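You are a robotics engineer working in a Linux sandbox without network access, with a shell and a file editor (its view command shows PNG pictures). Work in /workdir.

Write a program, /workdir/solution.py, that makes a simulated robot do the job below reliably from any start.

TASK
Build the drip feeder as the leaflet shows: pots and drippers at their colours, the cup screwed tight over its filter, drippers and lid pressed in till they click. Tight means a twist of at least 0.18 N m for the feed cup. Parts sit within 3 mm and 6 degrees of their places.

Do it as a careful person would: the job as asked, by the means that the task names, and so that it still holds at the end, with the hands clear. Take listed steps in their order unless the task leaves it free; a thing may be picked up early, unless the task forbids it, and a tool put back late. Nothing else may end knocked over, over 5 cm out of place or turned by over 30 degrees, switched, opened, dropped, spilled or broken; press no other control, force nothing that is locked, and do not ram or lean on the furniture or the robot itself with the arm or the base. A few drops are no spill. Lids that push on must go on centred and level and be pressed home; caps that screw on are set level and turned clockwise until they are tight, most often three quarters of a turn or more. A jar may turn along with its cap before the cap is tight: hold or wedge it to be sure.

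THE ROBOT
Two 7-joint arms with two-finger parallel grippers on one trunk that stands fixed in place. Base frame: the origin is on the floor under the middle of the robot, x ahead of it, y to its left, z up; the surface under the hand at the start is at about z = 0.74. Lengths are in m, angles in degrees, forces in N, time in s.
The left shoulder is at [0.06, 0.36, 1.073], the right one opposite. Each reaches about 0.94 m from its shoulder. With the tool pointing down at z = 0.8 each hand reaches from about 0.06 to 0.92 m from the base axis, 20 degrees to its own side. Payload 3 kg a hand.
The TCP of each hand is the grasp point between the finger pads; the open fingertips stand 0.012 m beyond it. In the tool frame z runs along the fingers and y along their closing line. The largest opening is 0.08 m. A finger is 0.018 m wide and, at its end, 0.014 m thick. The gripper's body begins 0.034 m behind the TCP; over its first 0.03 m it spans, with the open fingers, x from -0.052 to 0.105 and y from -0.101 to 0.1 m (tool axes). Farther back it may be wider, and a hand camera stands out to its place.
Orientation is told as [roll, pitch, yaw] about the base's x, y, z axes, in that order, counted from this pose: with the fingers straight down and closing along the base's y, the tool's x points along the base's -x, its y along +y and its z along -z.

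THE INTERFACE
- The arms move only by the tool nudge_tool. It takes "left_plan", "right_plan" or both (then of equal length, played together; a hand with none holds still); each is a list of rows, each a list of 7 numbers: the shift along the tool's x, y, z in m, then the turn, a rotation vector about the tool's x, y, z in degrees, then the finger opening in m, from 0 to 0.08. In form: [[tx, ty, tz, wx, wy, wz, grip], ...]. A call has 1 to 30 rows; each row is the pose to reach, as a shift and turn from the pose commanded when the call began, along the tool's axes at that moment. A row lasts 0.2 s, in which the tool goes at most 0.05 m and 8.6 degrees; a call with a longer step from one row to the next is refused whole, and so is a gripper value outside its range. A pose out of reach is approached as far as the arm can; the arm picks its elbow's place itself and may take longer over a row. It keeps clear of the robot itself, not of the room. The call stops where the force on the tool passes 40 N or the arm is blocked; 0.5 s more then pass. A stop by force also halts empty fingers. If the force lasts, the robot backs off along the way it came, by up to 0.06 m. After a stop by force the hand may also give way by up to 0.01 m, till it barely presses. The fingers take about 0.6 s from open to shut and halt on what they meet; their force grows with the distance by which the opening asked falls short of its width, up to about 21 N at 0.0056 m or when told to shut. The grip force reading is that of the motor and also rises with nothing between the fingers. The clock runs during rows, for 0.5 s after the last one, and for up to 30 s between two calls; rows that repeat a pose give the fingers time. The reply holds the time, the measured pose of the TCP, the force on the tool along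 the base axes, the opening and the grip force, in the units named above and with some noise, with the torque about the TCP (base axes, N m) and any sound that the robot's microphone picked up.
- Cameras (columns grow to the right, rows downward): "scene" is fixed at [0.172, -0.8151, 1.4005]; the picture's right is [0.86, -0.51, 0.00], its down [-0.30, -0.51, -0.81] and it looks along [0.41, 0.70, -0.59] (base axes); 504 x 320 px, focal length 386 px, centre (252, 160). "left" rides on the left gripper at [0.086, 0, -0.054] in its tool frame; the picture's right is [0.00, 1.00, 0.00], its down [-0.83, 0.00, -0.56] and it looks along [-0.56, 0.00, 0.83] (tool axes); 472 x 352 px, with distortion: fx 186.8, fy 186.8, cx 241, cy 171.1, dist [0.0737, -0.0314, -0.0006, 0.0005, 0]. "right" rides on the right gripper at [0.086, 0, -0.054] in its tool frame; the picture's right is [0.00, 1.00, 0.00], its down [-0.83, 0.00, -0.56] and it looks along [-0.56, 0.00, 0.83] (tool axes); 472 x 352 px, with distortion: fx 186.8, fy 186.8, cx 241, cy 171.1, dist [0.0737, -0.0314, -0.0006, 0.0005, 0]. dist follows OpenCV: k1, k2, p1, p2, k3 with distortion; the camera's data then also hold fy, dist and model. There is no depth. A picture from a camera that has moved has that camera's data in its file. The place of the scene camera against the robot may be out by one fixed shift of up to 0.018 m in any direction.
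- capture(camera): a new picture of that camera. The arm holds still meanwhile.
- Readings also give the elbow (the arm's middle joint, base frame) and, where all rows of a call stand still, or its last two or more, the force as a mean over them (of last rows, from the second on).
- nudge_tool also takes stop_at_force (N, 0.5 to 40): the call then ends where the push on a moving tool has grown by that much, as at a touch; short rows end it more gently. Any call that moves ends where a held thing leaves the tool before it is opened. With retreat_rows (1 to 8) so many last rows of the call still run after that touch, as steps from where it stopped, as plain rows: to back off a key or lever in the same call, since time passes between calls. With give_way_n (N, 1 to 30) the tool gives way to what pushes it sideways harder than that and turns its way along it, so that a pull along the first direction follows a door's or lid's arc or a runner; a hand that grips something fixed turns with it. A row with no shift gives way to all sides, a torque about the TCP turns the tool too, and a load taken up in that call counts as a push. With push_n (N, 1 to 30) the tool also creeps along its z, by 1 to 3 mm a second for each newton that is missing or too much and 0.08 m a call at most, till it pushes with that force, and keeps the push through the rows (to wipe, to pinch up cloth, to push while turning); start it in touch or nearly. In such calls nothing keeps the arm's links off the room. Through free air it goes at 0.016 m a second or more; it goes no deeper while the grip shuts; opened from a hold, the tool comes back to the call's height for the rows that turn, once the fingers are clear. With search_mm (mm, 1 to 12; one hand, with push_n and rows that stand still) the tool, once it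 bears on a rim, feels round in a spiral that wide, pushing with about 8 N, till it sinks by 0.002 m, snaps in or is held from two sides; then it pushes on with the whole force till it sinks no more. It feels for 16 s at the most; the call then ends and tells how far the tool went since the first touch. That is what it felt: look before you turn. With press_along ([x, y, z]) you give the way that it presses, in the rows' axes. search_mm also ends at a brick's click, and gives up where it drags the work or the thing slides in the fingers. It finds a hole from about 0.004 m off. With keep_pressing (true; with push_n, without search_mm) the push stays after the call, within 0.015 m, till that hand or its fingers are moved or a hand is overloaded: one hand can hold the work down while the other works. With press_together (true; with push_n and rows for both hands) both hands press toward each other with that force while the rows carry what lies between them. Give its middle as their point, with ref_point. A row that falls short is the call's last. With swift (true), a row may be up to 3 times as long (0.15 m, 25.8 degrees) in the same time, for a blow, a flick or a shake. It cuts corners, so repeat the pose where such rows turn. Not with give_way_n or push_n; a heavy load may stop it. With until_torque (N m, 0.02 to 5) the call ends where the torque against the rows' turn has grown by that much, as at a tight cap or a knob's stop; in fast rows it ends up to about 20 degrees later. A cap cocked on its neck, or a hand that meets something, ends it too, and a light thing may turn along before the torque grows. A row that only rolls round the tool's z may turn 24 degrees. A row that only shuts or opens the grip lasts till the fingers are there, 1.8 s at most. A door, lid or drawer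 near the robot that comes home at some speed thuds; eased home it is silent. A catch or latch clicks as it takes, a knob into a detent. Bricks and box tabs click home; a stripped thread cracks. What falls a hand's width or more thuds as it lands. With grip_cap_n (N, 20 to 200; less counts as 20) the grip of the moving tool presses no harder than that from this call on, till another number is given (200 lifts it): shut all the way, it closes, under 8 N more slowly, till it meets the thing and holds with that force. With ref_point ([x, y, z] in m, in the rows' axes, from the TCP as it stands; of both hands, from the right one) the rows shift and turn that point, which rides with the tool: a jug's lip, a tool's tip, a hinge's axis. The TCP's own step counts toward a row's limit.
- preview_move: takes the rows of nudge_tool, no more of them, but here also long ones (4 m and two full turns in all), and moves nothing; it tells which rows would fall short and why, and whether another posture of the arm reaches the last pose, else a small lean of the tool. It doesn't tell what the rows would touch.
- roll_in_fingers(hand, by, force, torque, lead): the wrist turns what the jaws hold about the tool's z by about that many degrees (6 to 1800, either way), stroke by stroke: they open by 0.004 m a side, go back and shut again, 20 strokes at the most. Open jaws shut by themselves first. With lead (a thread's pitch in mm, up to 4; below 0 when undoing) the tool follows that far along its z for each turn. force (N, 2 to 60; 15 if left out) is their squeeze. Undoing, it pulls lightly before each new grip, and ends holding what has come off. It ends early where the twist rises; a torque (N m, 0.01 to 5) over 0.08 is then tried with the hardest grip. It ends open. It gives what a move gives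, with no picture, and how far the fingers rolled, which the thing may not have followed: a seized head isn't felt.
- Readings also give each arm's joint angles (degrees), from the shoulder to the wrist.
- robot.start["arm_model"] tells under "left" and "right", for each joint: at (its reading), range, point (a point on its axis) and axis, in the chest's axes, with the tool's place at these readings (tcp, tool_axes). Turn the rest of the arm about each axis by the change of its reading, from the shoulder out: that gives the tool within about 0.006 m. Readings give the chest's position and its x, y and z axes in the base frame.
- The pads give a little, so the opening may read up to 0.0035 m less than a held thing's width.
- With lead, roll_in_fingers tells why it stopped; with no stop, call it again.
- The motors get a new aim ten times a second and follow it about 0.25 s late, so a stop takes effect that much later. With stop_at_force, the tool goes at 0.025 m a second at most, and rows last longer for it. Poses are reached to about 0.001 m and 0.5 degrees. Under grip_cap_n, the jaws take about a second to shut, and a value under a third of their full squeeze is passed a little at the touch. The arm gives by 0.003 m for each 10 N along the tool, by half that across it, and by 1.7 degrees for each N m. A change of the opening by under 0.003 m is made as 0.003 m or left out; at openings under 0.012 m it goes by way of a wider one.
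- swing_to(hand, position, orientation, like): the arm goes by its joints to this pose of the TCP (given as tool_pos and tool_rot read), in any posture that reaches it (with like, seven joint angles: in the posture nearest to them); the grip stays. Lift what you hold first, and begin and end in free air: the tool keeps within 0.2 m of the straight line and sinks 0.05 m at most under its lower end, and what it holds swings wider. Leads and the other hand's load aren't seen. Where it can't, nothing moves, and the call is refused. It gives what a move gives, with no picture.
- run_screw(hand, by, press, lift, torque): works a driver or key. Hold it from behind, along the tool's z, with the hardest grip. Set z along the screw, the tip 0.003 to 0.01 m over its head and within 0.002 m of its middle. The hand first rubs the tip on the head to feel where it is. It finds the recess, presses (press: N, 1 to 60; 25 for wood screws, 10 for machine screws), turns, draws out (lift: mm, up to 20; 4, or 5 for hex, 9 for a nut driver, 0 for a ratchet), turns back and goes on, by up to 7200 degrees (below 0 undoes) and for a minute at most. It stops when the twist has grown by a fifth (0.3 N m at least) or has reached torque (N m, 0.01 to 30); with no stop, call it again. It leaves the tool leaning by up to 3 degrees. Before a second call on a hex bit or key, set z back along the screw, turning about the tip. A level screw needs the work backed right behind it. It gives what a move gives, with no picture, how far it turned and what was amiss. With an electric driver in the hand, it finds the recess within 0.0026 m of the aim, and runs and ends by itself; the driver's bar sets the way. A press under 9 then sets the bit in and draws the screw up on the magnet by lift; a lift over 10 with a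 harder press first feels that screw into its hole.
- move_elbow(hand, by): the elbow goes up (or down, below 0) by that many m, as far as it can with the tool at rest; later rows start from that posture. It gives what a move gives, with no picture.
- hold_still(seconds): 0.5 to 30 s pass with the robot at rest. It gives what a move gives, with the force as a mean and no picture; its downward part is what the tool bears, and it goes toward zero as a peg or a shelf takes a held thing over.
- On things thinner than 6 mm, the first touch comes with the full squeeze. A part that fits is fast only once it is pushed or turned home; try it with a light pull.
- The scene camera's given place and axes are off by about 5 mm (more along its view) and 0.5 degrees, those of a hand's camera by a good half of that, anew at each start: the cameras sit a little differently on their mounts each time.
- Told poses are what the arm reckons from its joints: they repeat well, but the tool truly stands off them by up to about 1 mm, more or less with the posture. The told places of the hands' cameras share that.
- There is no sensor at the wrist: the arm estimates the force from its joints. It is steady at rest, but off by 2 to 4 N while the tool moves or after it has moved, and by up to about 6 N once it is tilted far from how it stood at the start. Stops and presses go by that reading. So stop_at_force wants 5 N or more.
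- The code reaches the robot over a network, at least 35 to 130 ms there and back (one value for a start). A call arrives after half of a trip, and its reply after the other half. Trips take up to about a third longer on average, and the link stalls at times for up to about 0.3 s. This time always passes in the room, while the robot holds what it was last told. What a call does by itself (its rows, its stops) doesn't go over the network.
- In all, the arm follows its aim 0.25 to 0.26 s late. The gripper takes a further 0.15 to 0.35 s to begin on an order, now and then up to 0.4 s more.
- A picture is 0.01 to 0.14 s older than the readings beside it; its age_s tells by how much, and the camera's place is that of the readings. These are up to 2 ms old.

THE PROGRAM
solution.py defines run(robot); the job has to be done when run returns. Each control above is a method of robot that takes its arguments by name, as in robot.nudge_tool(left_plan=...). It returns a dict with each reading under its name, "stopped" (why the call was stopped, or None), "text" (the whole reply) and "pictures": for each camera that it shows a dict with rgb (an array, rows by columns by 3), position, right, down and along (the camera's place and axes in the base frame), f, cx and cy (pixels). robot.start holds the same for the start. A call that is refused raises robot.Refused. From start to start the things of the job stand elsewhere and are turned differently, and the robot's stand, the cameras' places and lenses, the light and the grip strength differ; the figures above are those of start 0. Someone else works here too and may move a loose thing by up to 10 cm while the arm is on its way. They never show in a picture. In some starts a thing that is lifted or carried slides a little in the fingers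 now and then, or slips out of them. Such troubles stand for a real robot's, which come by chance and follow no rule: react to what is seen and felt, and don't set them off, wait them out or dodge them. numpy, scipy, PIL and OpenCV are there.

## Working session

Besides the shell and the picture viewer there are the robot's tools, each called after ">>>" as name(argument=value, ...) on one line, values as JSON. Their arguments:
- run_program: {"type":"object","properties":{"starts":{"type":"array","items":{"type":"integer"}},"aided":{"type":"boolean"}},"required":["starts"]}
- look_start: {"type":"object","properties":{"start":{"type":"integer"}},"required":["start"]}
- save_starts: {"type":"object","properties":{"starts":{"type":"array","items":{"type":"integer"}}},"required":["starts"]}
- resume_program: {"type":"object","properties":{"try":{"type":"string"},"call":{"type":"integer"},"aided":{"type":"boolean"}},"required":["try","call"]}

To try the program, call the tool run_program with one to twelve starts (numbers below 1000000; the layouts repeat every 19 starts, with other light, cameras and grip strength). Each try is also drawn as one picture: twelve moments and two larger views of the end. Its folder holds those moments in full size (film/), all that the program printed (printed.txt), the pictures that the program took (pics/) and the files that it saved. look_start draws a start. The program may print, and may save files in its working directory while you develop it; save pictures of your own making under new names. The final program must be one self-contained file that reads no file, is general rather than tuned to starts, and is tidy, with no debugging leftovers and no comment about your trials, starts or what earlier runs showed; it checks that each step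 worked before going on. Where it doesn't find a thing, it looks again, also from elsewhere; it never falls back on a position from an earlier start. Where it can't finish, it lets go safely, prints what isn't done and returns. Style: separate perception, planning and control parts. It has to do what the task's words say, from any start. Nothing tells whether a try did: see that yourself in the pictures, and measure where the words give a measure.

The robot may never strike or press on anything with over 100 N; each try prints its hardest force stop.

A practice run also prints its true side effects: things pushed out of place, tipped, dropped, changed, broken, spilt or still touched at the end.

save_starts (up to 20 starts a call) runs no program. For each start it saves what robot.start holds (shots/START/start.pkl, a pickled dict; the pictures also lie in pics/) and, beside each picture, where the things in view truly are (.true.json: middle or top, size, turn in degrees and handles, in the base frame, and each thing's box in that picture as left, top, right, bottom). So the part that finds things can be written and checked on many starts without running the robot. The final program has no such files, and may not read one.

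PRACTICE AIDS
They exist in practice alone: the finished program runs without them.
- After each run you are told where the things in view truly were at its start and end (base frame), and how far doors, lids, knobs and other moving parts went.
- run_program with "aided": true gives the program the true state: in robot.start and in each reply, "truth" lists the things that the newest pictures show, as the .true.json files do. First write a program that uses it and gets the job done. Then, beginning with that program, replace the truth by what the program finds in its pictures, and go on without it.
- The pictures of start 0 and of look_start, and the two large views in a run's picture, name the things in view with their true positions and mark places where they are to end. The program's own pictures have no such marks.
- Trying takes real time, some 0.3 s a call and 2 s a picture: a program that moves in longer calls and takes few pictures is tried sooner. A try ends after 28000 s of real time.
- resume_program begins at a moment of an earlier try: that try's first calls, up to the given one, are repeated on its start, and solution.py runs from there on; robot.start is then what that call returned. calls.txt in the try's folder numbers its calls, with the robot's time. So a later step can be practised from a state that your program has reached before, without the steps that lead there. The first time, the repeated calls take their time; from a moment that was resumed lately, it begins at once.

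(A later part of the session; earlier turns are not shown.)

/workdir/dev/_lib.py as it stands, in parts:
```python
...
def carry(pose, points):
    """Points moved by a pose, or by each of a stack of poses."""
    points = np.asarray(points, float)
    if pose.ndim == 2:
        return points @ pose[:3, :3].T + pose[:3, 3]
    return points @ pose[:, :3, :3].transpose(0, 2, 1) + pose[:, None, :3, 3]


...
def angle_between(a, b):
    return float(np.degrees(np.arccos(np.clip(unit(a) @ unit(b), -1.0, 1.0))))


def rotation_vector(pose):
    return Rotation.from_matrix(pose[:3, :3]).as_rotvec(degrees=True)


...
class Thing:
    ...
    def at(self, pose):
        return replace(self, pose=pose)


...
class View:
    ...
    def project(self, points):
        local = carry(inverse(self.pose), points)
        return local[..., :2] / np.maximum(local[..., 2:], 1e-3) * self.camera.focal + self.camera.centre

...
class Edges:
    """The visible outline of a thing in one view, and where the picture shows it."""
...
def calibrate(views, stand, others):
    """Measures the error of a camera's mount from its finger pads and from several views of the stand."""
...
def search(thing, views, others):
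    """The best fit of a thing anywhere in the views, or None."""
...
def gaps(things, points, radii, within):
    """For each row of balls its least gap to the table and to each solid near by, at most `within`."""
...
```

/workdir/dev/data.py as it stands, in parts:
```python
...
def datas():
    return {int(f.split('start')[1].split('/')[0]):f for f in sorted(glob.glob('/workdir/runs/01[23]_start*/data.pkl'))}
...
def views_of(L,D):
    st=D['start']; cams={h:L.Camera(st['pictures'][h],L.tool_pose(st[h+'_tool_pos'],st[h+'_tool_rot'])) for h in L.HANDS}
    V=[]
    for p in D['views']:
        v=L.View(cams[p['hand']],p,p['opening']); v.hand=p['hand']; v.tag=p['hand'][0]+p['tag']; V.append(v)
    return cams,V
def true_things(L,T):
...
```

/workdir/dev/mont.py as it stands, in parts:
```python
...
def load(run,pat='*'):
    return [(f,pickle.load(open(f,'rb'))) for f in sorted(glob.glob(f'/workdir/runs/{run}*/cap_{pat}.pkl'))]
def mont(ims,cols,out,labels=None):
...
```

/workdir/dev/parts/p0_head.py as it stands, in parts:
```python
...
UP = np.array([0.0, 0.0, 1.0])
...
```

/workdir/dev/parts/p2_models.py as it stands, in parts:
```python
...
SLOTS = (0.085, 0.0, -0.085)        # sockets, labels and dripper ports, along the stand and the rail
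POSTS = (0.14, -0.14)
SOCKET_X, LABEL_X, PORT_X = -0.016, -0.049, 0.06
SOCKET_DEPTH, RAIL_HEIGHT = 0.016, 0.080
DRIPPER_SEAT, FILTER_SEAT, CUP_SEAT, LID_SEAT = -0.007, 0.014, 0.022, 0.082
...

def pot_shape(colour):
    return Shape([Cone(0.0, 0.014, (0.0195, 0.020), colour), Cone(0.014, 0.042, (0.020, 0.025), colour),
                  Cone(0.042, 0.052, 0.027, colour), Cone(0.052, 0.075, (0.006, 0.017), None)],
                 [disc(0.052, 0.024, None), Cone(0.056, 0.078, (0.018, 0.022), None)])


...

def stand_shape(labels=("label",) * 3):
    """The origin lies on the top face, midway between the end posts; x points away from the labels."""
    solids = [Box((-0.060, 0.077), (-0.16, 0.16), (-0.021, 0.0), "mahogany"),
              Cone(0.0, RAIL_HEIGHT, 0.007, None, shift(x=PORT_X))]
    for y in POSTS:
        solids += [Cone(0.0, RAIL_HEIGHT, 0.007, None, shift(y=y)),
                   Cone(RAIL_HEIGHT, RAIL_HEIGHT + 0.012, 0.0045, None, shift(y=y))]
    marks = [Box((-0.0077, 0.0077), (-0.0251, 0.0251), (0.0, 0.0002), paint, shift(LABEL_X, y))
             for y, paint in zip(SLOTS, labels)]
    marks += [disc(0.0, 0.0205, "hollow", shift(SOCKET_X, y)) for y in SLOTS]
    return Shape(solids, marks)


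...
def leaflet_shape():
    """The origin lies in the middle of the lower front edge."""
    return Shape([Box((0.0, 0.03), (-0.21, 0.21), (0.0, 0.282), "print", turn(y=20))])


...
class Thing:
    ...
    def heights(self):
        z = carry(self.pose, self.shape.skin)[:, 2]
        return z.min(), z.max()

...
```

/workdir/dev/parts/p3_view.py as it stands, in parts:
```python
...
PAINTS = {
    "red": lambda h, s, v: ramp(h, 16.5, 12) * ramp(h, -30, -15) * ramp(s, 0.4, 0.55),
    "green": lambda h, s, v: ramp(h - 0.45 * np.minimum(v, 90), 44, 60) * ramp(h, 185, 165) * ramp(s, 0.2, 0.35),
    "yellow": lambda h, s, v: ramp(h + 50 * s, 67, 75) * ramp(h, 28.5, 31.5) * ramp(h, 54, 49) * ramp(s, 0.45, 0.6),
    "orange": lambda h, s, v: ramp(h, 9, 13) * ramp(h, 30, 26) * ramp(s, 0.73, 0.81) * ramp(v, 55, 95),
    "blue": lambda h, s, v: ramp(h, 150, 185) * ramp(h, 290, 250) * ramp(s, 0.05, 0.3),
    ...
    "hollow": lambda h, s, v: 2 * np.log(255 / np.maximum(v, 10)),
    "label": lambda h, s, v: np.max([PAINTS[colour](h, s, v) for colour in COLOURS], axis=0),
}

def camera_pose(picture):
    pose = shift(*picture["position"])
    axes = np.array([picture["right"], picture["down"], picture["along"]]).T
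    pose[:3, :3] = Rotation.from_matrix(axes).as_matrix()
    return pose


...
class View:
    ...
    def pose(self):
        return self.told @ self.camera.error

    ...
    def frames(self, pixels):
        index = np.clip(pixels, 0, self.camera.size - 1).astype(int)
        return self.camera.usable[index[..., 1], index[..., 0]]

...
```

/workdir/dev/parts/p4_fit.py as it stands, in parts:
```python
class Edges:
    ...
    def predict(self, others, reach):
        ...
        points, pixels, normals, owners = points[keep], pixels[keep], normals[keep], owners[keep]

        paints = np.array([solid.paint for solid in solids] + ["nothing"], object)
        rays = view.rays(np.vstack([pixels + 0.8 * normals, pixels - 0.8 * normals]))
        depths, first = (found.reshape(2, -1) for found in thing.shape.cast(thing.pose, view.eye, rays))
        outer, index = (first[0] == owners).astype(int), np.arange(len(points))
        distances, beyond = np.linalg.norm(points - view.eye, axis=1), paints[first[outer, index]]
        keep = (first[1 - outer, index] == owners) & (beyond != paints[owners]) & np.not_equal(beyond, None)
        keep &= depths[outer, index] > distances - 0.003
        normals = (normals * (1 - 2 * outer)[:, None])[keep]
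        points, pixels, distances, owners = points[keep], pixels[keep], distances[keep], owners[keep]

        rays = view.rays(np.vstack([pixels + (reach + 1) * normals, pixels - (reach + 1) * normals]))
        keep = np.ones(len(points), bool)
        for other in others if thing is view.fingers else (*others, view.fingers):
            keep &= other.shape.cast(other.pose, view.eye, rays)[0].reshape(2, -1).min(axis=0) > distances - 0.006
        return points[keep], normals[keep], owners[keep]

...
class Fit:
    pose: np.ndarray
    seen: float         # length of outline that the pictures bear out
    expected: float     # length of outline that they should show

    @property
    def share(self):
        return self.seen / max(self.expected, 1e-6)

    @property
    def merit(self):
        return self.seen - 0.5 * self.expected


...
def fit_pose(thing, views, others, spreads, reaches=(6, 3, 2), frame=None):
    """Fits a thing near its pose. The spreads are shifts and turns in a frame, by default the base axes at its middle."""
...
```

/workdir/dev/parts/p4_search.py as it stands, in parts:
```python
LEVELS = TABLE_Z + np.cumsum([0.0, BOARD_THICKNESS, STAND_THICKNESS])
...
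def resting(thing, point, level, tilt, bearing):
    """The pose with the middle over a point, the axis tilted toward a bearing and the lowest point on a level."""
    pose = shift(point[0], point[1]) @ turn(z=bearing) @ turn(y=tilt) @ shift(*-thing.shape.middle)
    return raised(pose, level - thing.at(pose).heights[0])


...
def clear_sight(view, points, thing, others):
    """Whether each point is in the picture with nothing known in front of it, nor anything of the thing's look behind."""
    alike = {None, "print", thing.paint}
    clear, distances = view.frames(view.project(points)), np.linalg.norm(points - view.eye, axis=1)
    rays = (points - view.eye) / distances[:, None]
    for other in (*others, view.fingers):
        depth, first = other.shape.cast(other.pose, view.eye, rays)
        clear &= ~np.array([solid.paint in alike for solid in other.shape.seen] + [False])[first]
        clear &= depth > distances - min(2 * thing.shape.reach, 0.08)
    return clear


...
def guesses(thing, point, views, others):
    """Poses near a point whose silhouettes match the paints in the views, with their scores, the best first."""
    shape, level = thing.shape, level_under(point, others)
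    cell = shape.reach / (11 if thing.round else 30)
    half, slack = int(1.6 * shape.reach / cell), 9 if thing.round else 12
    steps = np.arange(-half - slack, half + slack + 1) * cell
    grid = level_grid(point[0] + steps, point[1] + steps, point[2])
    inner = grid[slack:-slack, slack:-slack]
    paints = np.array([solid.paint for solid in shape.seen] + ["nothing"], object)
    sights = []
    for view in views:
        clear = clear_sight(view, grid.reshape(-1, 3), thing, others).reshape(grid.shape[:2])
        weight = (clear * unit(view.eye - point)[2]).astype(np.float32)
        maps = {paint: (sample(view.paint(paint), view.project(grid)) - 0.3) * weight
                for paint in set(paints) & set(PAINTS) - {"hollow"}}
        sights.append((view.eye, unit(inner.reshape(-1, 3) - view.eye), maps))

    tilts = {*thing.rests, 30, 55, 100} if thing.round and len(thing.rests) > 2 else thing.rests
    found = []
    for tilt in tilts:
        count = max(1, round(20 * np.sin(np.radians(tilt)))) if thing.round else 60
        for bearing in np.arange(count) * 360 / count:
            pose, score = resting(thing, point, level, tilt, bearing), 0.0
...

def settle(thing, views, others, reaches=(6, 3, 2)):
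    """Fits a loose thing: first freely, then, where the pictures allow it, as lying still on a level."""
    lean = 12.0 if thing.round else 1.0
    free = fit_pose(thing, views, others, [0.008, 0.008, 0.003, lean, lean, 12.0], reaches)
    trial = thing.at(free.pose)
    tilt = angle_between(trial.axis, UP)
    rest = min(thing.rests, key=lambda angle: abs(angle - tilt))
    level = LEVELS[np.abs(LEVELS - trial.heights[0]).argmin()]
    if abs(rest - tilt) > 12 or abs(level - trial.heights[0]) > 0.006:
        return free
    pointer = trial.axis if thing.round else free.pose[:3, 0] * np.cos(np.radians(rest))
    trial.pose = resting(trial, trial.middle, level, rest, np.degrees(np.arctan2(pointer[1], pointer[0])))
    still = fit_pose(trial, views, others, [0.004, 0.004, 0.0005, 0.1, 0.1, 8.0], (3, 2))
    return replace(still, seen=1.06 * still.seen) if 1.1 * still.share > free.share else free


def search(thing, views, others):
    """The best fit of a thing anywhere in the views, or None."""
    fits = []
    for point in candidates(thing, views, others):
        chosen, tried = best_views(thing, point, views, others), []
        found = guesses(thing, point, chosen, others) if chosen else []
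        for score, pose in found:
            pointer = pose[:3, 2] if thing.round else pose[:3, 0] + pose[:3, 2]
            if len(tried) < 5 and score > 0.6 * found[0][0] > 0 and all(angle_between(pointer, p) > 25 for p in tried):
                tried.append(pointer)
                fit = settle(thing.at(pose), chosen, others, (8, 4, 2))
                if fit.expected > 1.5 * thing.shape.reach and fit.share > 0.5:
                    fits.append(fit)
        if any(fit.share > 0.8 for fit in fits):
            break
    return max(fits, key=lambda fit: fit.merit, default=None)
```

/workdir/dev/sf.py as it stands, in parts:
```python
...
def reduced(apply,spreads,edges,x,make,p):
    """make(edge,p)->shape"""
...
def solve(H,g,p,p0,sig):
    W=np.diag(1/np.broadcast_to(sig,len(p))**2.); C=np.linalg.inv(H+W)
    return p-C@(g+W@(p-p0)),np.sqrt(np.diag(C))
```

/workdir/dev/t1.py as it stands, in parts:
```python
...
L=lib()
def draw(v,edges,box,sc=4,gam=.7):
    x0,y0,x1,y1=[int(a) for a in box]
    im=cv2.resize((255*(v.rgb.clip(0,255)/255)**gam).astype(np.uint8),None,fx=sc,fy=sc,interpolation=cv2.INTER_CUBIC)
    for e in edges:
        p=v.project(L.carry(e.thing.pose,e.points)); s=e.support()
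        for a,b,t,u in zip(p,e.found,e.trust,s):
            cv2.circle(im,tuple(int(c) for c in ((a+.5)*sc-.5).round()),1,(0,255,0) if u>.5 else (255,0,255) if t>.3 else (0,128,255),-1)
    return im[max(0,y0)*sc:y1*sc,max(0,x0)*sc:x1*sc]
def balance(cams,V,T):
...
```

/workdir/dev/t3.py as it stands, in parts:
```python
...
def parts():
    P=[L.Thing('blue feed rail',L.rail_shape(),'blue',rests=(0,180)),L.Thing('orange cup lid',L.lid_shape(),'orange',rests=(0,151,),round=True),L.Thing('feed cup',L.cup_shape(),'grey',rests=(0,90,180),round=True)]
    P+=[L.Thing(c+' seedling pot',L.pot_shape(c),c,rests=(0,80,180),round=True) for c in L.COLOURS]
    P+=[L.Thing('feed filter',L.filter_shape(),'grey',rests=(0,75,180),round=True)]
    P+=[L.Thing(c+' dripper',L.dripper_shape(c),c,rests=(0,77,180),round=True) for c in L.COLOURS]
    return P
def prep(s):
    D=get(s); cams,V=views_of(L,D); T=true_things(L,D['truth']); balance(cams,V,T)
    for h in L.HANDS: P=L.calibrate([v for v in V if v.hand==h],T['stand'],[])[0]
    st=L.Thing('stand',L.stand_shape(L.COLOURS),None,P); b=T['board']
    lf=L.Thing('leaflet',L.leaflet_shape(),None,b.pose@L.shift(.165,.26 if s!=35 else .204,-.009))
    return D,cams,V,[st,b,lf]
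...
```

View /workdir/view/m.png

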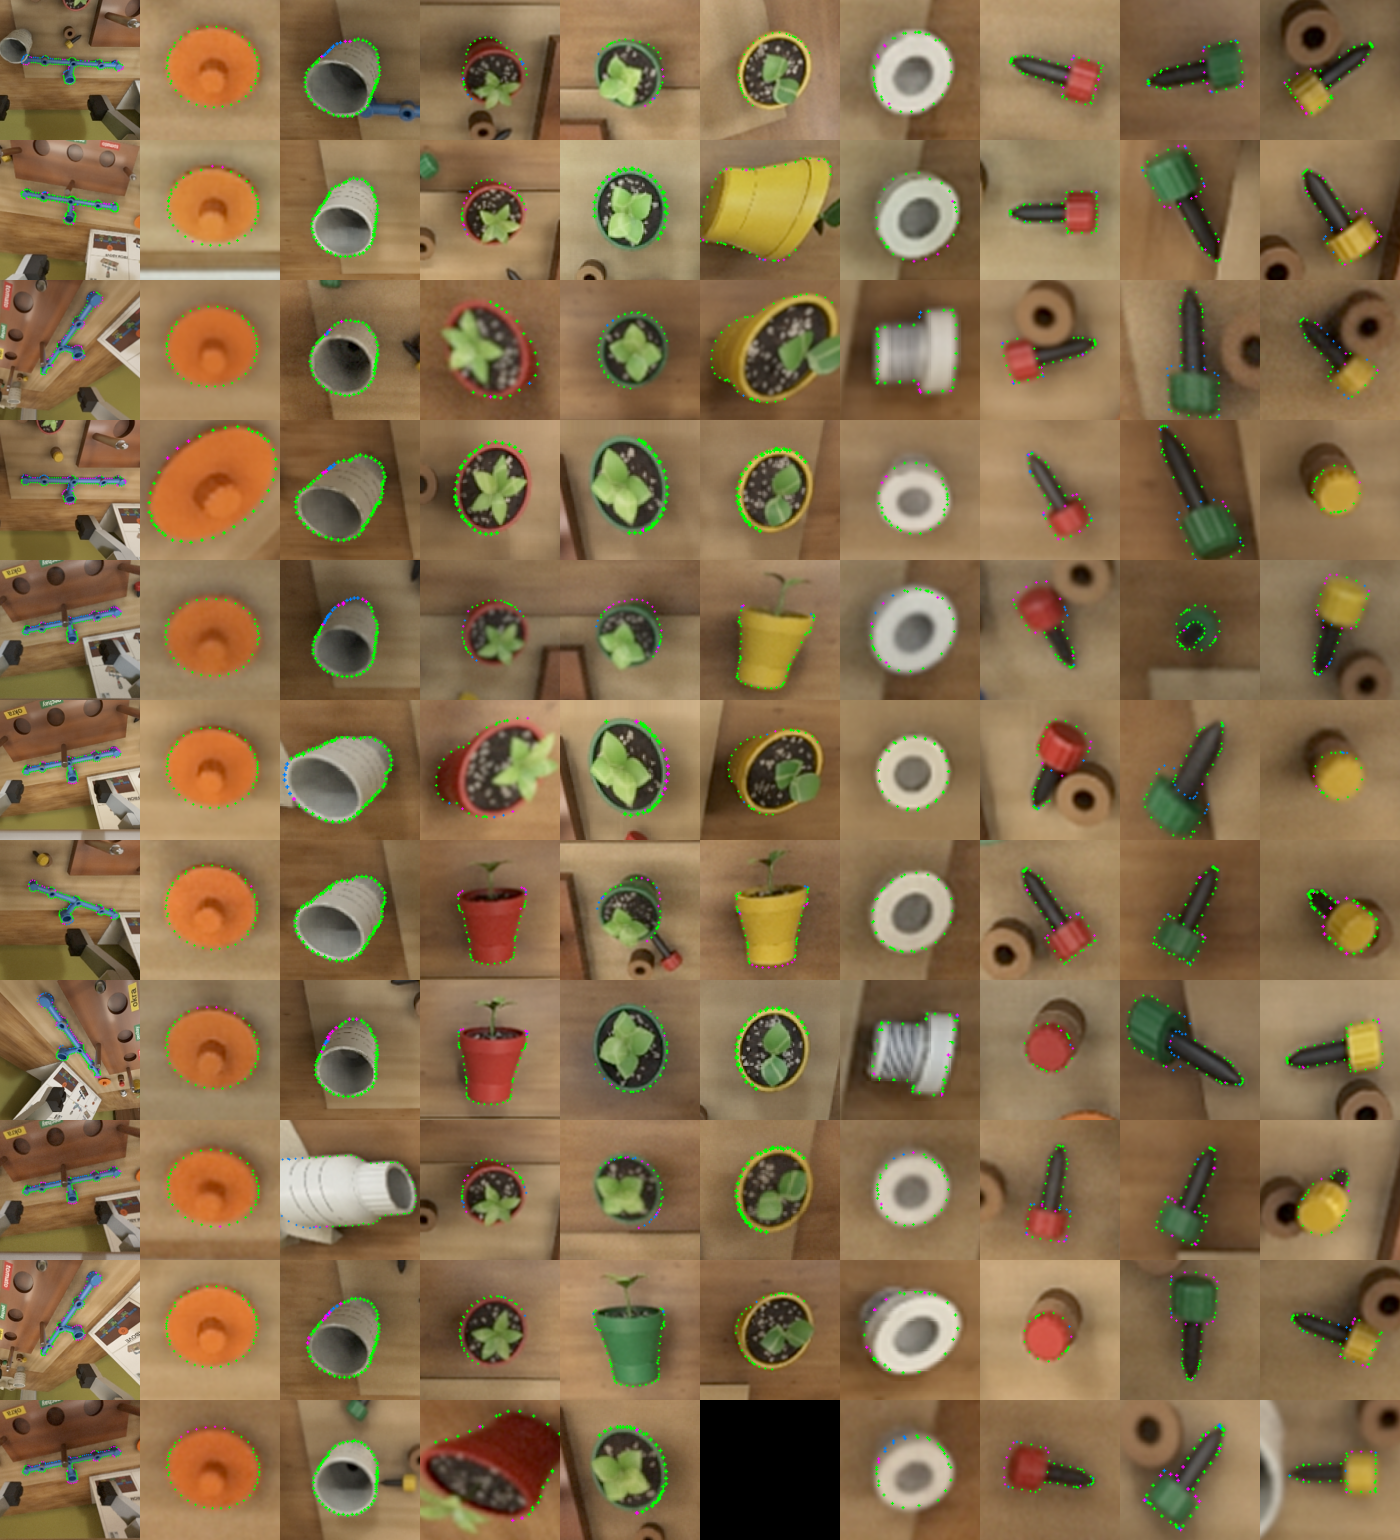

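```bash
cd /workdir/dev; cat > t4.py <<'E'
from t3 import *
def prep5():
    D=get(30); st=pickle.load(open('/workdir/shots/1/start.pkl','rb')); import json
    TR={t['name']:t for c in('scene','left','right') for t in json.load(open(f'/workdir/shots/1/pics/000_{c}.true.json'))['things']}
    vs=[dict(p,hand=p['cam'],opening=0.08,tag=f.split('cap_')[1][:-4]) for f,p in load('005')]
    D=dict(start=st,views=vs,truth=TR); cams,V=views_of(L,D); T=true_things(L,TR); balance(cams,V,T)
    for h in L.HANDS: P=L.calibrate([v for v in V if v.hand==h],T['stand'],[])[0]
    return D,cams,V,[L.Thing('stand',L.stand_shape(L.COLOURS),None,P),T['board']],T
if __name__=='__main__':
    D,cams,V,known,T=prep5(); print({h:c.error[:3,3] for h,c in cams.items()})
    for p in parts():
        if p.name.endswith('dripper'): f=L.search(p,[v for v in V if 'drip' in v.tag or 'cup' in v.tag or 'lid' in v.tag],known); p.pose=f.pose if f else None; T[p.name]=p
    ims=[]
    for n,k in [('yellow dripper',16),('yellow dripper',17),('yellow dripper',18),('yellow dripper',19),('feed filter',23),('feed filter',24),('feed filter',25),('orange cup lid',21),('feed cup',13),('feed cup',14),('green seedling pot',27),('green seedling pot',28)]:
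        v=V[k]; t=T[n]
        if n.endswith('dripper'): t=min([T[c+' dripper'] for c in L.COLOURS if T[c+' dripper'].pose is not None],key=lambda t:np.linalg.norm(v.project(t.middle)-(240,140)))
        e=L.Edges(t,v,known,2); c=v.project(t.middle); r=1.15*t.shape.reach*187/np.linalg.norm(t.middle-v.eye)
        im=draw(v,[e],(c[0]-r,c[1]-r,c[0]+r,c[1]+r),sc=int(np.clip(175/r+.5,1,7))); ims.append(cv2.resize(im,(350,350)) if im.size else np.zeros((350,350,3),np.uint8))
    mont(ims,4,'../view/m.png')
    mont([draw(V[3],[L.Edges(T['rail'],V[3],known,2)],(10,70,290,190),5),draw(V[5],[L.Edges(T['rail'],V[5],known,2)],(190,70,470,190),5)],1,'../view/n.png')
E
python3 t4.py
```

```text
{'left': array([-0.0054,  0.0022, -0.0057]), 'right': array([0.0025, 0.0002, 0.0051])}
```

View /workdir/view/m.png

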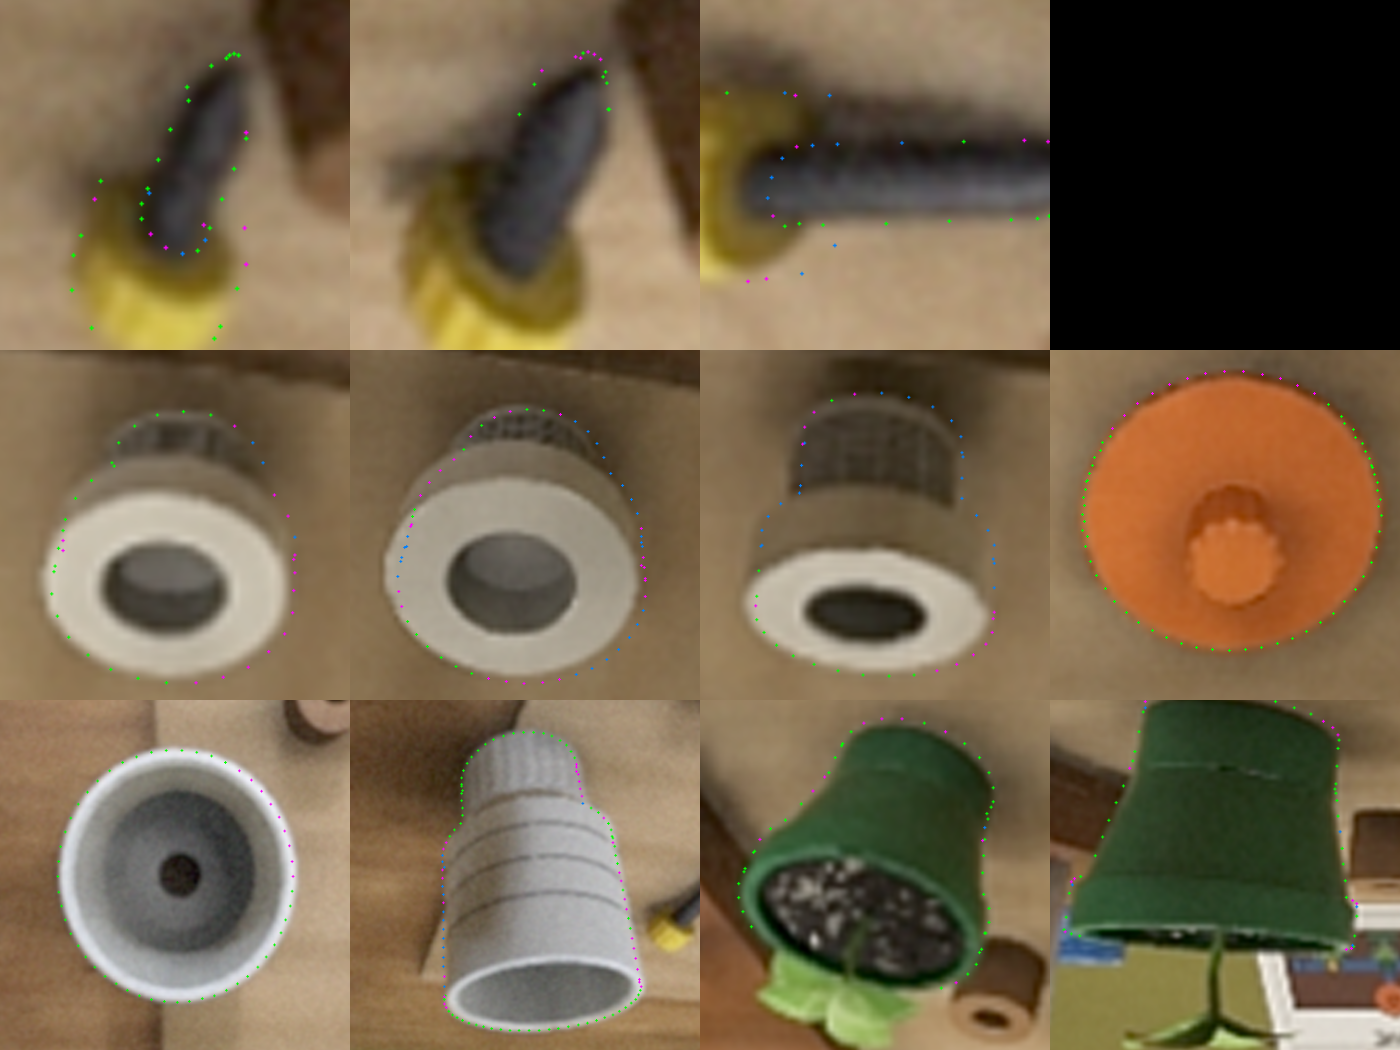

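View /workdir/view/n.png

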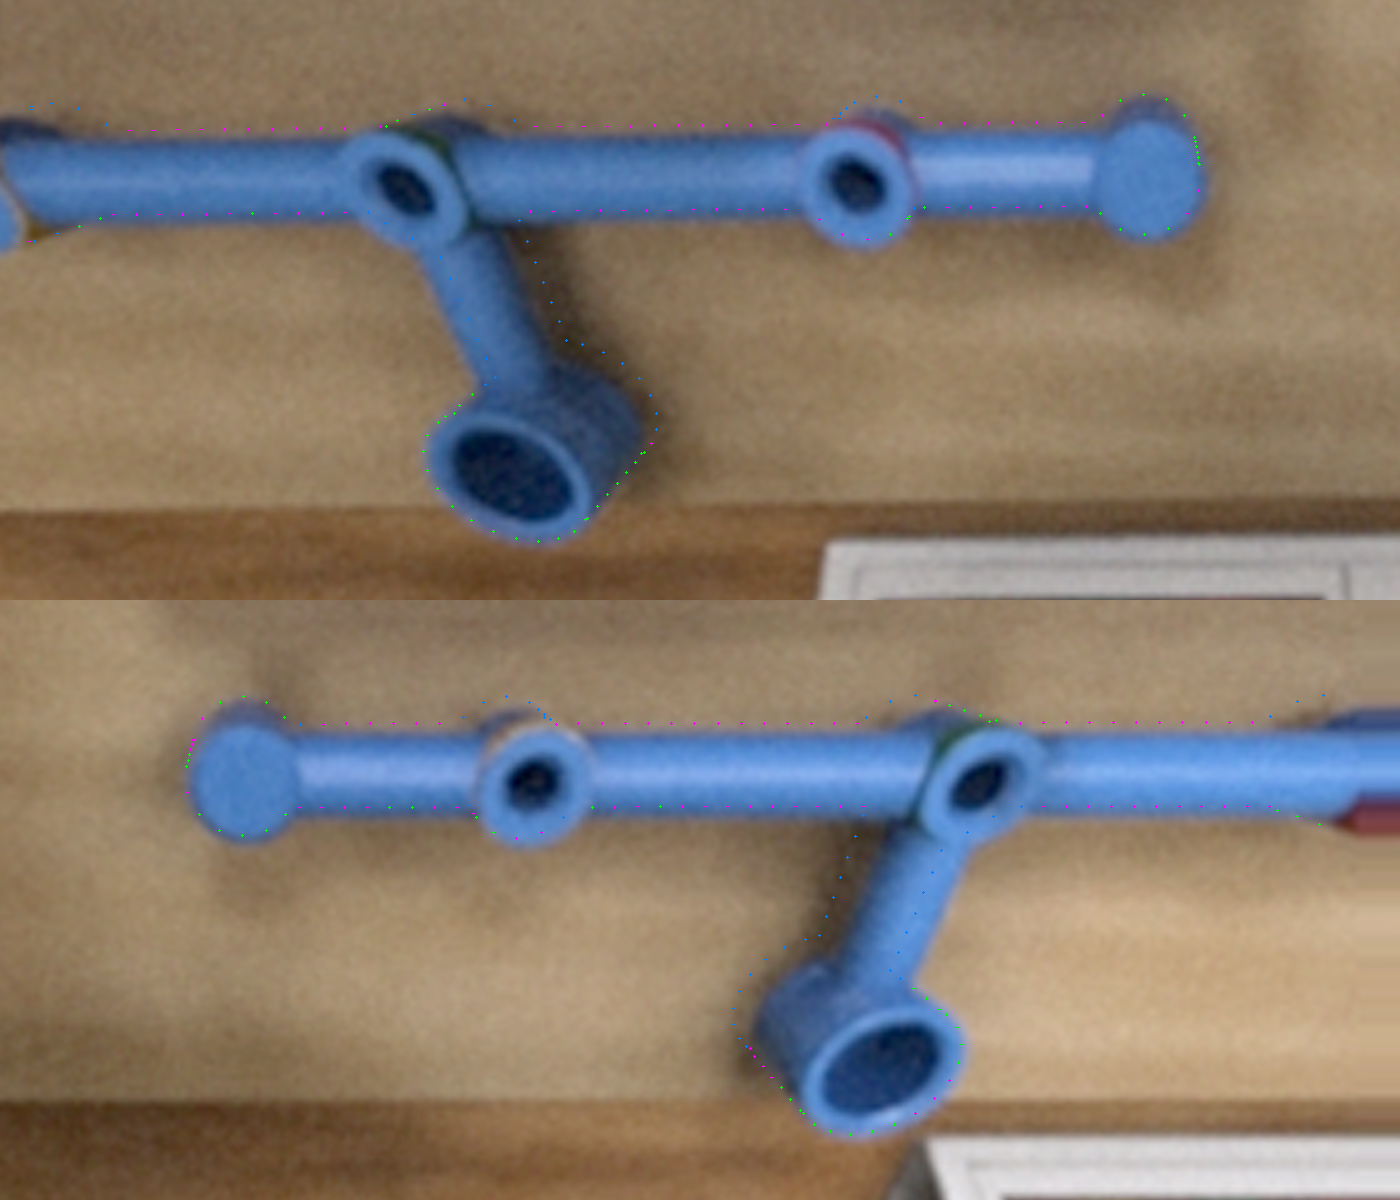

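```bash
cd /workdir/dev
python3 - <<'E'
s=open('parts/p3_view.py').read()
s=s.replace('''    "label":''','''    "bright": lambda h, s, v: 2 * np.log(np.maximum(v, 10)),
    "label":''')
s=s.replace('''

def camera_pose''','''SHADES = ("hollow", "bright")     # these tell only by contrast with what borders on them


def camera_pose''',1)
open('parts/p3_view.py','w').write(s)
s=open('parts/p4_fit.py').read()
s=s.replace('''        keep &= depths[outer, index] > distances - 0.003
''','''        keep &= depths[outer, index] > distances - 0.003
        keep &= first[outer, index] < np.maximum(owners, len(thing.shape.solids))     # a mark owns its border
''')
open('parts/p4_fit.py','w').write(s)
s=open('parts/p4_search.py').read()
s=s.replace('''np.array([solid.paint for solid in shape.seen] + ["nothing"], object)''','''np.array([thing.paint if solid.paint in SHADES else solid.paint for solid in shape.seen] + [None], object)''').replace(''' & set(PAINTS) - {"hollow"}}''',''' & set(PAINTS)}''')
s=s.replace('''alike = {None, "print", thing.paint}''','''alike = {None, "print", thing.paint}''').replace('''np.array([solid.paint in alike for solid in other.shape.seen] + [False])[first]''','''np.array([(other.paint if solid.paint in SHADES else solid.paint) in alike
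                            for solid in other.shape.seen] + [False])[first]''')
a=s.index('def settle('); b=s.index('def search(')
s=s[:a]+'''def lying_still(thing):
    """The nearest pose in which a thing rests on a level, or None if it is far from any."""
    tilt = angle_between(thing.axis, UP)
    rest = min(thing.rests, key=lambda angle: abs(angle - tilt))
    level = LEVELS[np.abs(LEVELS - thing.heights[0]).argmin()]
    if abs(rest - tilt) > 12 or abs(level - thing.heights[0]) > 0.006:
        return None
    pointer = thing.axis if thing.round else thing.pose[:3, 0] * np.cos(np.radians(rest))
    return resting(thing, thing.middle, level, rest, np.degrees(np.arctan2(pointer[1], pointer[0])))


def settle(thing, views, others, reaches=(6, 3, 2)):
    """Fits a loose thing, freely and as lying still; the free fit must be the clearly better one, and not afloat."""
    lean = 12.0 if thing.round else 2.0
    free = fit_pose(thing, views, others, [0.008, 0.008, 0.003, lean, lean, 12.0], reaches)
    skin = carry(free.pose, thing.shape.skin)
    afloat = abs(gaps(others, skin[None], np.zeros(len(skin)), 0.01).min()) > 0.004
    fits = [replace(free, doubt=0.25 if afloat else 0.1)]
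    for start in lying_still(thing), lying_still(thing.at(free.pose)):
        if start is not None:
            fits.append(fit_pose(thing.at(start), views, others, [0.008, 0.008, 0.0005, 0.1, 0.1, 12.0], reaches))
    return max(fits, key=lambda fit: fit.share - fit.doubt)


'''+s[b:]
open('parts/p4_search.py','w').write(s)
s=open('parts/p4_fit.py').read()
s=s.replace('''    expected: float     # length of outline that they should show
''','''    expected: float     # length of outline that they should show
    doubt: float = 0.0  # how unlikely such a pose is, as a share of the outline
''').replace("self.seen - 0.5 * self.expected","self.seen - (0.4 + self.doubt) * self.expected")
open('parts/p4_fit.py','w').write(s)
E
sed -i 's/L.stand_shape(L.COLOURS),None,P/L.stand_shape(L.COLOURS),"mahogany",P/' t3.py t4.py
cat > t5.py <<'E'
from t4 import *
import sf, functools
Box,Cone,shift,turn,disc,Shape=L.Box,L.Cone,L.shift,L.turn,L.disc,L.Shape
def rail(p,c):
    pz,pr,br,px,cr,cb,cap,capr,pb,pt,portr,hr,chr_,ey,sy=p
    s=[Cone(-.14,.14,pr,'blue',shift(z=pz)@turn(x=90)),Cone(0,.06,br,'blue',shift(z=pz)@turn(y=90)),Cone(cb,.034,cr,'blue',shift(x=px))]
    s+=[Cone(0,cap,capr,'blue',shift(y=y)) for y in(ey,-ey)]+[Cone(pb,pt,portr,'blue',shift(y=y)) for y in(sy,0,-sy)]
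    m=[Cone(pt-.007,pt-.002,portr+.0003,None,shift(y=y)) for y in(sy,0,-sy)]+[disc(pt,hr,'hollow',shift(y=y)) for y in(sy,0,-sy)]+[disc(.034,chr_,'hollow',shift(x=px))]
    return Shape(s,m)
def drip(p,c):
    r0,z1,r1,z2,r2,z3=p; return Shape([Cone(0,z1,(r0,r1),'black'),Cone(z1,z2,r1,'black'),Cone(z2,z3,r2,c)])
def pot(p,c):
    r0,z1,r1,z2,r2,r3,z3=p; return Shape([Cone(0,z1,(r0,r1),c),Cone(z1,z2,(r1,r2),c),Cone(z2,z3,r3,c),Cone(.052,.076,(.006,.017),None)],[disc(z3,.024,None),Cone(.062,.078,(.018,.022),None)])
def cup(p,c):
    r0,z1,z2,r1,z3,ri=p; return Shape([Cone(0,z1,r0,c),Cone(z1,z2,(r0,r1),c),Cone(z2,z3,r1,c)],[disc(z3,r1,'bright'),disc(z3+.0001,ri,'hollow')])
def filt(p,c):
    r0,z1,r1,z2,ri=p; return Shape([Cone(0,z1,r0,c),Cone(z1,z2,r1,c)],[disc(z2,r1,'bright'),disc(z2+.0001,ri,'hollow')])
def lid(p,c):
    r0,z1,r1,z2=p; return Shape([Cone(0,z1,r0,c),Cone(z1,z2,r1,c),Cone(z2,.028,.009,c)])
M={'rail':(rail,[17,8,7,60,17,2,25,11,8,27,11,5.2,13,140,85]),'dripper':(drip,[1.2,8,4.5,33.5,11,48]),'pot':(pot,[19.5,14,20,42,25,27,52]),'cup':(cup,[21.5,28,36,29,90,26]),'filter':(filt,[12,18,17,30,9]),'lid':(lid,[25.5,8,29,12])}
F=pickle.load(open('found.pkl','rb')); DS=[]
for s in datas():
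    D,cams,V,known=prep(s); DS.append((D,V,known,true_things(L,D['truth']),F[s]))
D,cams,V,known,T=prep5()
DS.append((D,V,known,T,{p.name:L.search(p,V[12:22],known).pose for p in parts() if p.name in('yellow dripper','green dripper')}))
for kind,(fn,p0) in M.items():
    p0=np.array(p0,float); p=p0.copy(); mk=functools.lru_cache(999)(lambda pp,c:fn(np.array(pp)/1e3,c))
    for it in range(4):
        H=0;g=0;R=[];Q=[]
        for D,V,known,T,Fs in DS:
            for t in parts():
                if not t.name.endswith(kind): continue
                tr=D['truth'][t.name]; t.shape=mk(tuple(p),t.paint); key='rail' if kind=='rail' else t.name
                if key in T and T[key].pose is not None and tr['tilt']<3: t.pose=T[key].pose
                elif Fs.get(t.name) is not None and tr['tilt'] in(75,76,77,80,90):
                    a=Fs[t.name][:3,2]; t.pose=L.shift(*tr['centre'])@L.turn(z=np.degrees(np.arctan2(a[1],a[0])))@L.turn(y=tr['tilt'])@L.shift(*-t.shape.middle)
                else: continue
                for h in L.HANDS:
                    vs=[v for v in V if v.hand==h and np.linalg.norm(v.eye-t.middle)<.36 and v.frames(v.project(t.middle))]
                    if not vs: continue
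                    f=L.fit_pose(t,vs,known,[.002,.002,.0005,.3,.3,5],(5,3,2)); E=[x for x in sf.LAST['edges'] if len(x.points)]
                    if not E: continue
                    R.append((t.at(f.pose).middle-t.middle)*1e3); Q.append(f.share)
                    a,b=sf.reduced(sf.LAST['apply'],sf.LAST['spreads'],E,sf.LAST['x'].copy(),lambda e,pp:mk(tuple(pp),t.paint),p); H=H+a; g=g+b
        p,sd=sf.solve(H,g,p,p0,1.0)
    print(kind,p.round(2),'\n   sd',sd.round(2),'err',np.mean(R,0).round(2),np.std(R,0).round(2),'share',np.percentile(Q,[0,10,50]).round(2),flush=True)
E
export OMP_NUM_THREADS=1 OPENBLAS_NUM_THREADS=1; time python3 t5.py
```

```text
Traceback (most recent call last):
  File "/workdir/dev/t5.py", line 25, in <module>
    DS.append((D,V,known,T,{p.name:L.search(p,V[12:22],known).pose for p in parts() if p.name in('yellow dripper','green dripper')}))
                                   ^^^^^^^^^^^^^^^^^^^^^^^^^^^^^^^
AttributeError: 'NoneType' object has no attribute 'pose'

real	0m9.796s
user	0m8.937s
sys	0m1.322s
```

```bash
cd /workdir/dev; sed -i "s/{p.name:L.search(p,V\[12:22\],known).pose for/{p.name:getattr(L.search(p,V[11:22],known),'pose',None) for/" t5.py
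export OMP_NUM_THREADS=1 OPENBLAS_NUM_THREADS=1; time python3 t5.py
```

```text
rail [ 19.05   7.39   7.39  59.74  16.95   8.53  26.39  10.49   9.26  26.49  11.22   4.83  11.98 140.3   85.22] 
   sd [0.11 0.03 0.08 0.09 0.05 0.21 0.14 0.04 0.19 0.11 0.06 0.04 0.08 0.06 0.06] err [0.53 0.12 0.2 ] [1.23 0.65 0.42] share [0.79 0.82 0.84]
dripper [ 0.58  7.26  4.94 34.14 10.46 47.22] 
   sd [0.06 0.08 0.02 0.05 0.02 0.05] err [ 0.25 -0.31  0.27] [1.12 0.7  0.46] share [0.66 0.74 0.81]
pot [19.25 14.   19.54 41.85 25.17 26.78 50.43] 
   sd [0.04 0.24 0.05 0.1  0.08 0.02 0.09] err [-0.03  0.1   0.25] [1.18 1.15 0.4 ] share [0.55 0.68 0.82]
cup [21.91 28.06 36.   29.16 89.22 25.75] 
   sd [0.07 0.82 0.18 0.03 0.12 0.03] err [ 0.26 -0.42  0.29] [0.49 0.69 0.25] share [0.7  0.72 0.78]
filter [11.54 21.69 17.07 28.81  8.62] 
   sd [0.1  0.23 0.03 0.16 0.04] err [0.37 0.58 0.08] [1.16 0.73 0.29] share [0.58 0.78 0.86]
lid [23.25 10.17 28.72 11.44] 
   sd [0.39 0.19 0.03 0.16] err [ 0.74  0.25 -0.2 ] [1.15 0.78 0.32] share [0.78 0.84 0.94]
real	0m29.490s
user	0m27.755s
sys	0m2.316s
```

```bash
cd /workdir/dev
python3 - <<'E'
s=open('parts/p2_models.py').read()
a=s.index('def pot_shape'); b=s.index('def stand_shape')
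s=s[:a]+'''def mouth(z, outer, inner):
    """The flat rim of a tube and the opening within it."""
    return [disc(z, outer, "bright"), disc(z + 0.0001, inner, "hollow")]


def pot_shape(colour):
    return Shape([Cone(0.0, 0.014, (0.0193, 0.0195), colour), Cone(0.014, 0.042, (0.0195, 0.0252), colour),
                  Cone(0.042, 0.0507, 0.0268, colour), Cone(0.0507, 0.076, (0.006, 0.015), None)],
                 [disc(0.0507, 0.024, None), Cone(0.062, 0.078, (0.018, 0.022), None)])


def dripper_shape(colour):
    return Shape([Cone(0.0, 0.0075, (0.0007, 0.0049), "black"), Cone(0.0075, 0.0343, 0.0049, "black"),
                  Cone(0.0343, 0.0475, 0.0105, colour)])


def filter_shape():
    return Shape([Cone(0.0, 0.0215, 0.0116, "grey"), Cone(0.0215, 0.029, 0.017, "grey")], mouth(0.029, 0.017, 0.0086))


def cup_shape():
    return Shape([Cone(0.0, 0.028, 0.0219, "grey"), Cone(0.028, 0.036, (0.0219, 0.0291), "grey"),
                  Cone(0.036, 0.0895, 0.0291, "grey")], mouth(0.0895, 0.0291, 0.0258))


def lid_shape():
    return Shape([Cone(0.0, 0.0095, 0.024, "orange"), Cone(0.0095, 0.0115, 0.0287, "orange"),
                  Cone(0.0115, 0.028, 0.009, "orange")])


def rail_shape():
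    """The origin lies under the middle port; y runs along the pipe and x toward the cup's port."""
    solids = [Cone(-0.14, 0.14, 0.0074, "blue", shift(z=PIPE_Z) @ turn(x=90)),
              Cone(0.0, PORT_X, 0.0074, "blue", shift(z=PIPE_Z) @ turn(y=90)),
              Cone(0.0085, 0.034, 0.017, "blue", shift(x=PORT_X))]
    solids += [Cone(0.0, 0.0265, 0.0105, "blue", shift(y=y)) for y in POSTS]
    solids += [Cone(0.0093, 0.0266, 0.0111, "blue", shift(y=y)) for y in SLOTS]
    marks = [Cone(0.0195, 0.0245, 0.0114, None, shift(y=y)) for y in SLOTS]
    marks += [disc(0.0266, 0.0048, "hollow", shift(y=y)) for y in SLOTS] + [disc(0.034, 0.012, "hollow", shift(x=PORT_X))]
    return Shape(solids, marks)


'''+s[b:]
s=s.replace("SOCKET_DEPTH, RAIL_HEIGHT = 0.016, 0.080","SOCKET_DEPTH, RAIL_HEIGHT, PIPE_Z = 0.016, 0.080, 0.019")
open('parts/p2_models.py','w').write(s)
E
sed -i 's/rests=(0,151,)/rests=(0,141,180)/' t3.py
cat > t6.py <<'E'
from t3 import *
for s in datas():
    D=get(s); cams,V=views_of(L,D); T=true_things(L,D['truth']); t0=time.time()
    st=L.Thing('stand',L.stand_shape(),'mahogany'); st.paint='label'
    f=L.search(st,V[:1],[]); t1=time.time()
    print(s,end=' ')
    if f: print('stand',((f.pose-T['stand'].pose)[:3,3]*1e3).round(),L.rotation_vector(f.pose).round(1),round(f.share,2),f'{t1-t0:.1f}s',end=' ')
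    else: print('no stand',end=' ')
    lf=L.Thing('leaflet',L.leaflet_shape(),'print'); f=L.search(lf,V[:1],[T['stand']])
    if f: print('leaflet',((f.pose-T['board'].pose)[:3,3]*1e3).round(),L.rotation_vector(f.pose).round(1),round(f.share,2),f'{time.time()-t1:.1f}s')
    else: print('no leaflet')
E
export OMP_NUM_THREADS=1 OPENBLAS_NUM_THREADS=1; python3 t6.py & python3 t3.py > t3.out; wait; cat t3.out
```

```text
22 no stand leaflet [168. 258.   1.] [ 0.  -0.   0.1] 0.97 0.3s
19 no stand leaflet [258. 291.   1.] [0.  0.  3.9] 0.58 0.2s
23 no stand leaflet [156. 252.   1.] [ 0.  -0.   0.4] 0.92 0.2s
24 no stand no leaflet
25 no stand no leaflet
28 no stand leaflet [259. 272.   1.] [-0.   0.  -2.5] 0.51 0.2s
30 no stand no leaflet
32 no stand no leaflet
33 no stand no leaflet
35 no stand no leaflet
37 no stand no leaflet
22 brai 0.78 olid 0.94 fcup 0.73 rpot 0.82 gpot 0.74 ypot 0.88 ffil 0.90 rdri 0.81 gdri 0.82 ydri 0.78 11s
19 brai 0.87 olid 0.89 fcup 0.84 rpot 0.84 gpot 0.71 ypot 0.71 ffil 0.86 rdri 0.68 gdri 0.79 ydri 0.83 8s
23 brai 0.75 olid 0.98 fcup 0.74 rpot 0.88 gpot 0.67 ypot 0.93 ffil 0.88 rdri 0.87 gdri 0.79 ydri 0.66 8s
24 brai 0.87 olid 0.92 fcup 0.81 rpot 0.92 gpot 0.58 ypot 0.90 ffil 0.88 rdri 0.76 gdri 0.83 ydri 0.86 7s
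25 brai 0.73 olid 0.94 fcup 0.69 rpot 0.71[[ 0. -3. -2.] 6/0] gpot 0.58 ypot 0.76 ffil 0.88 rdri 0.78 gdri 0.89 ydri 0.79 13s
28 brai 0.83 olid 0.97 fcup 0.82 rpot 0.84 gpot 0.71 ypot 0.88 ffil 0.87 rdri 0.73 gdri 0.73 ydri 0.83 8s
30 brai 0.88 olid 0.94 fcup 0.87 rpot 0.69 gpot 0.72[[-1. -1.  3.] 4/0] ypot 0.68 ffil 0.88 rdri 0.86 gdri 0.71 ydri 0.83 9s
32 brai 0.90 olid 0.95 fcup 0.78 rpot 0.83 gpot 0.83 ypot 0.93 ffil 0.85 rdri 0.87 gdri 0.74 ydri 0.82 11s
33 brai 0.61 olid 0.91 fcup 0.72 rpot 0.54 gpot 0.67 ypot 0.86 ffil 0.87 rdri 0.80 gdri 0.84 ydri 0.87 13s
35 brai 0.83 olid 0.95 fcup 0.81 rpot 0.74 gpot 0.85 ypot 0.83 ffil 0.97 rdri 0.88 gdri 0.88 ydri 0.82 10s
37 brai 0.81 olid 0.93 fcup 0.83 rpot 0.78 gpot 0.67 ypot NONE ffil 0.88 rdri 0.82 gdri 0.73 ydri 0.73 13s
```

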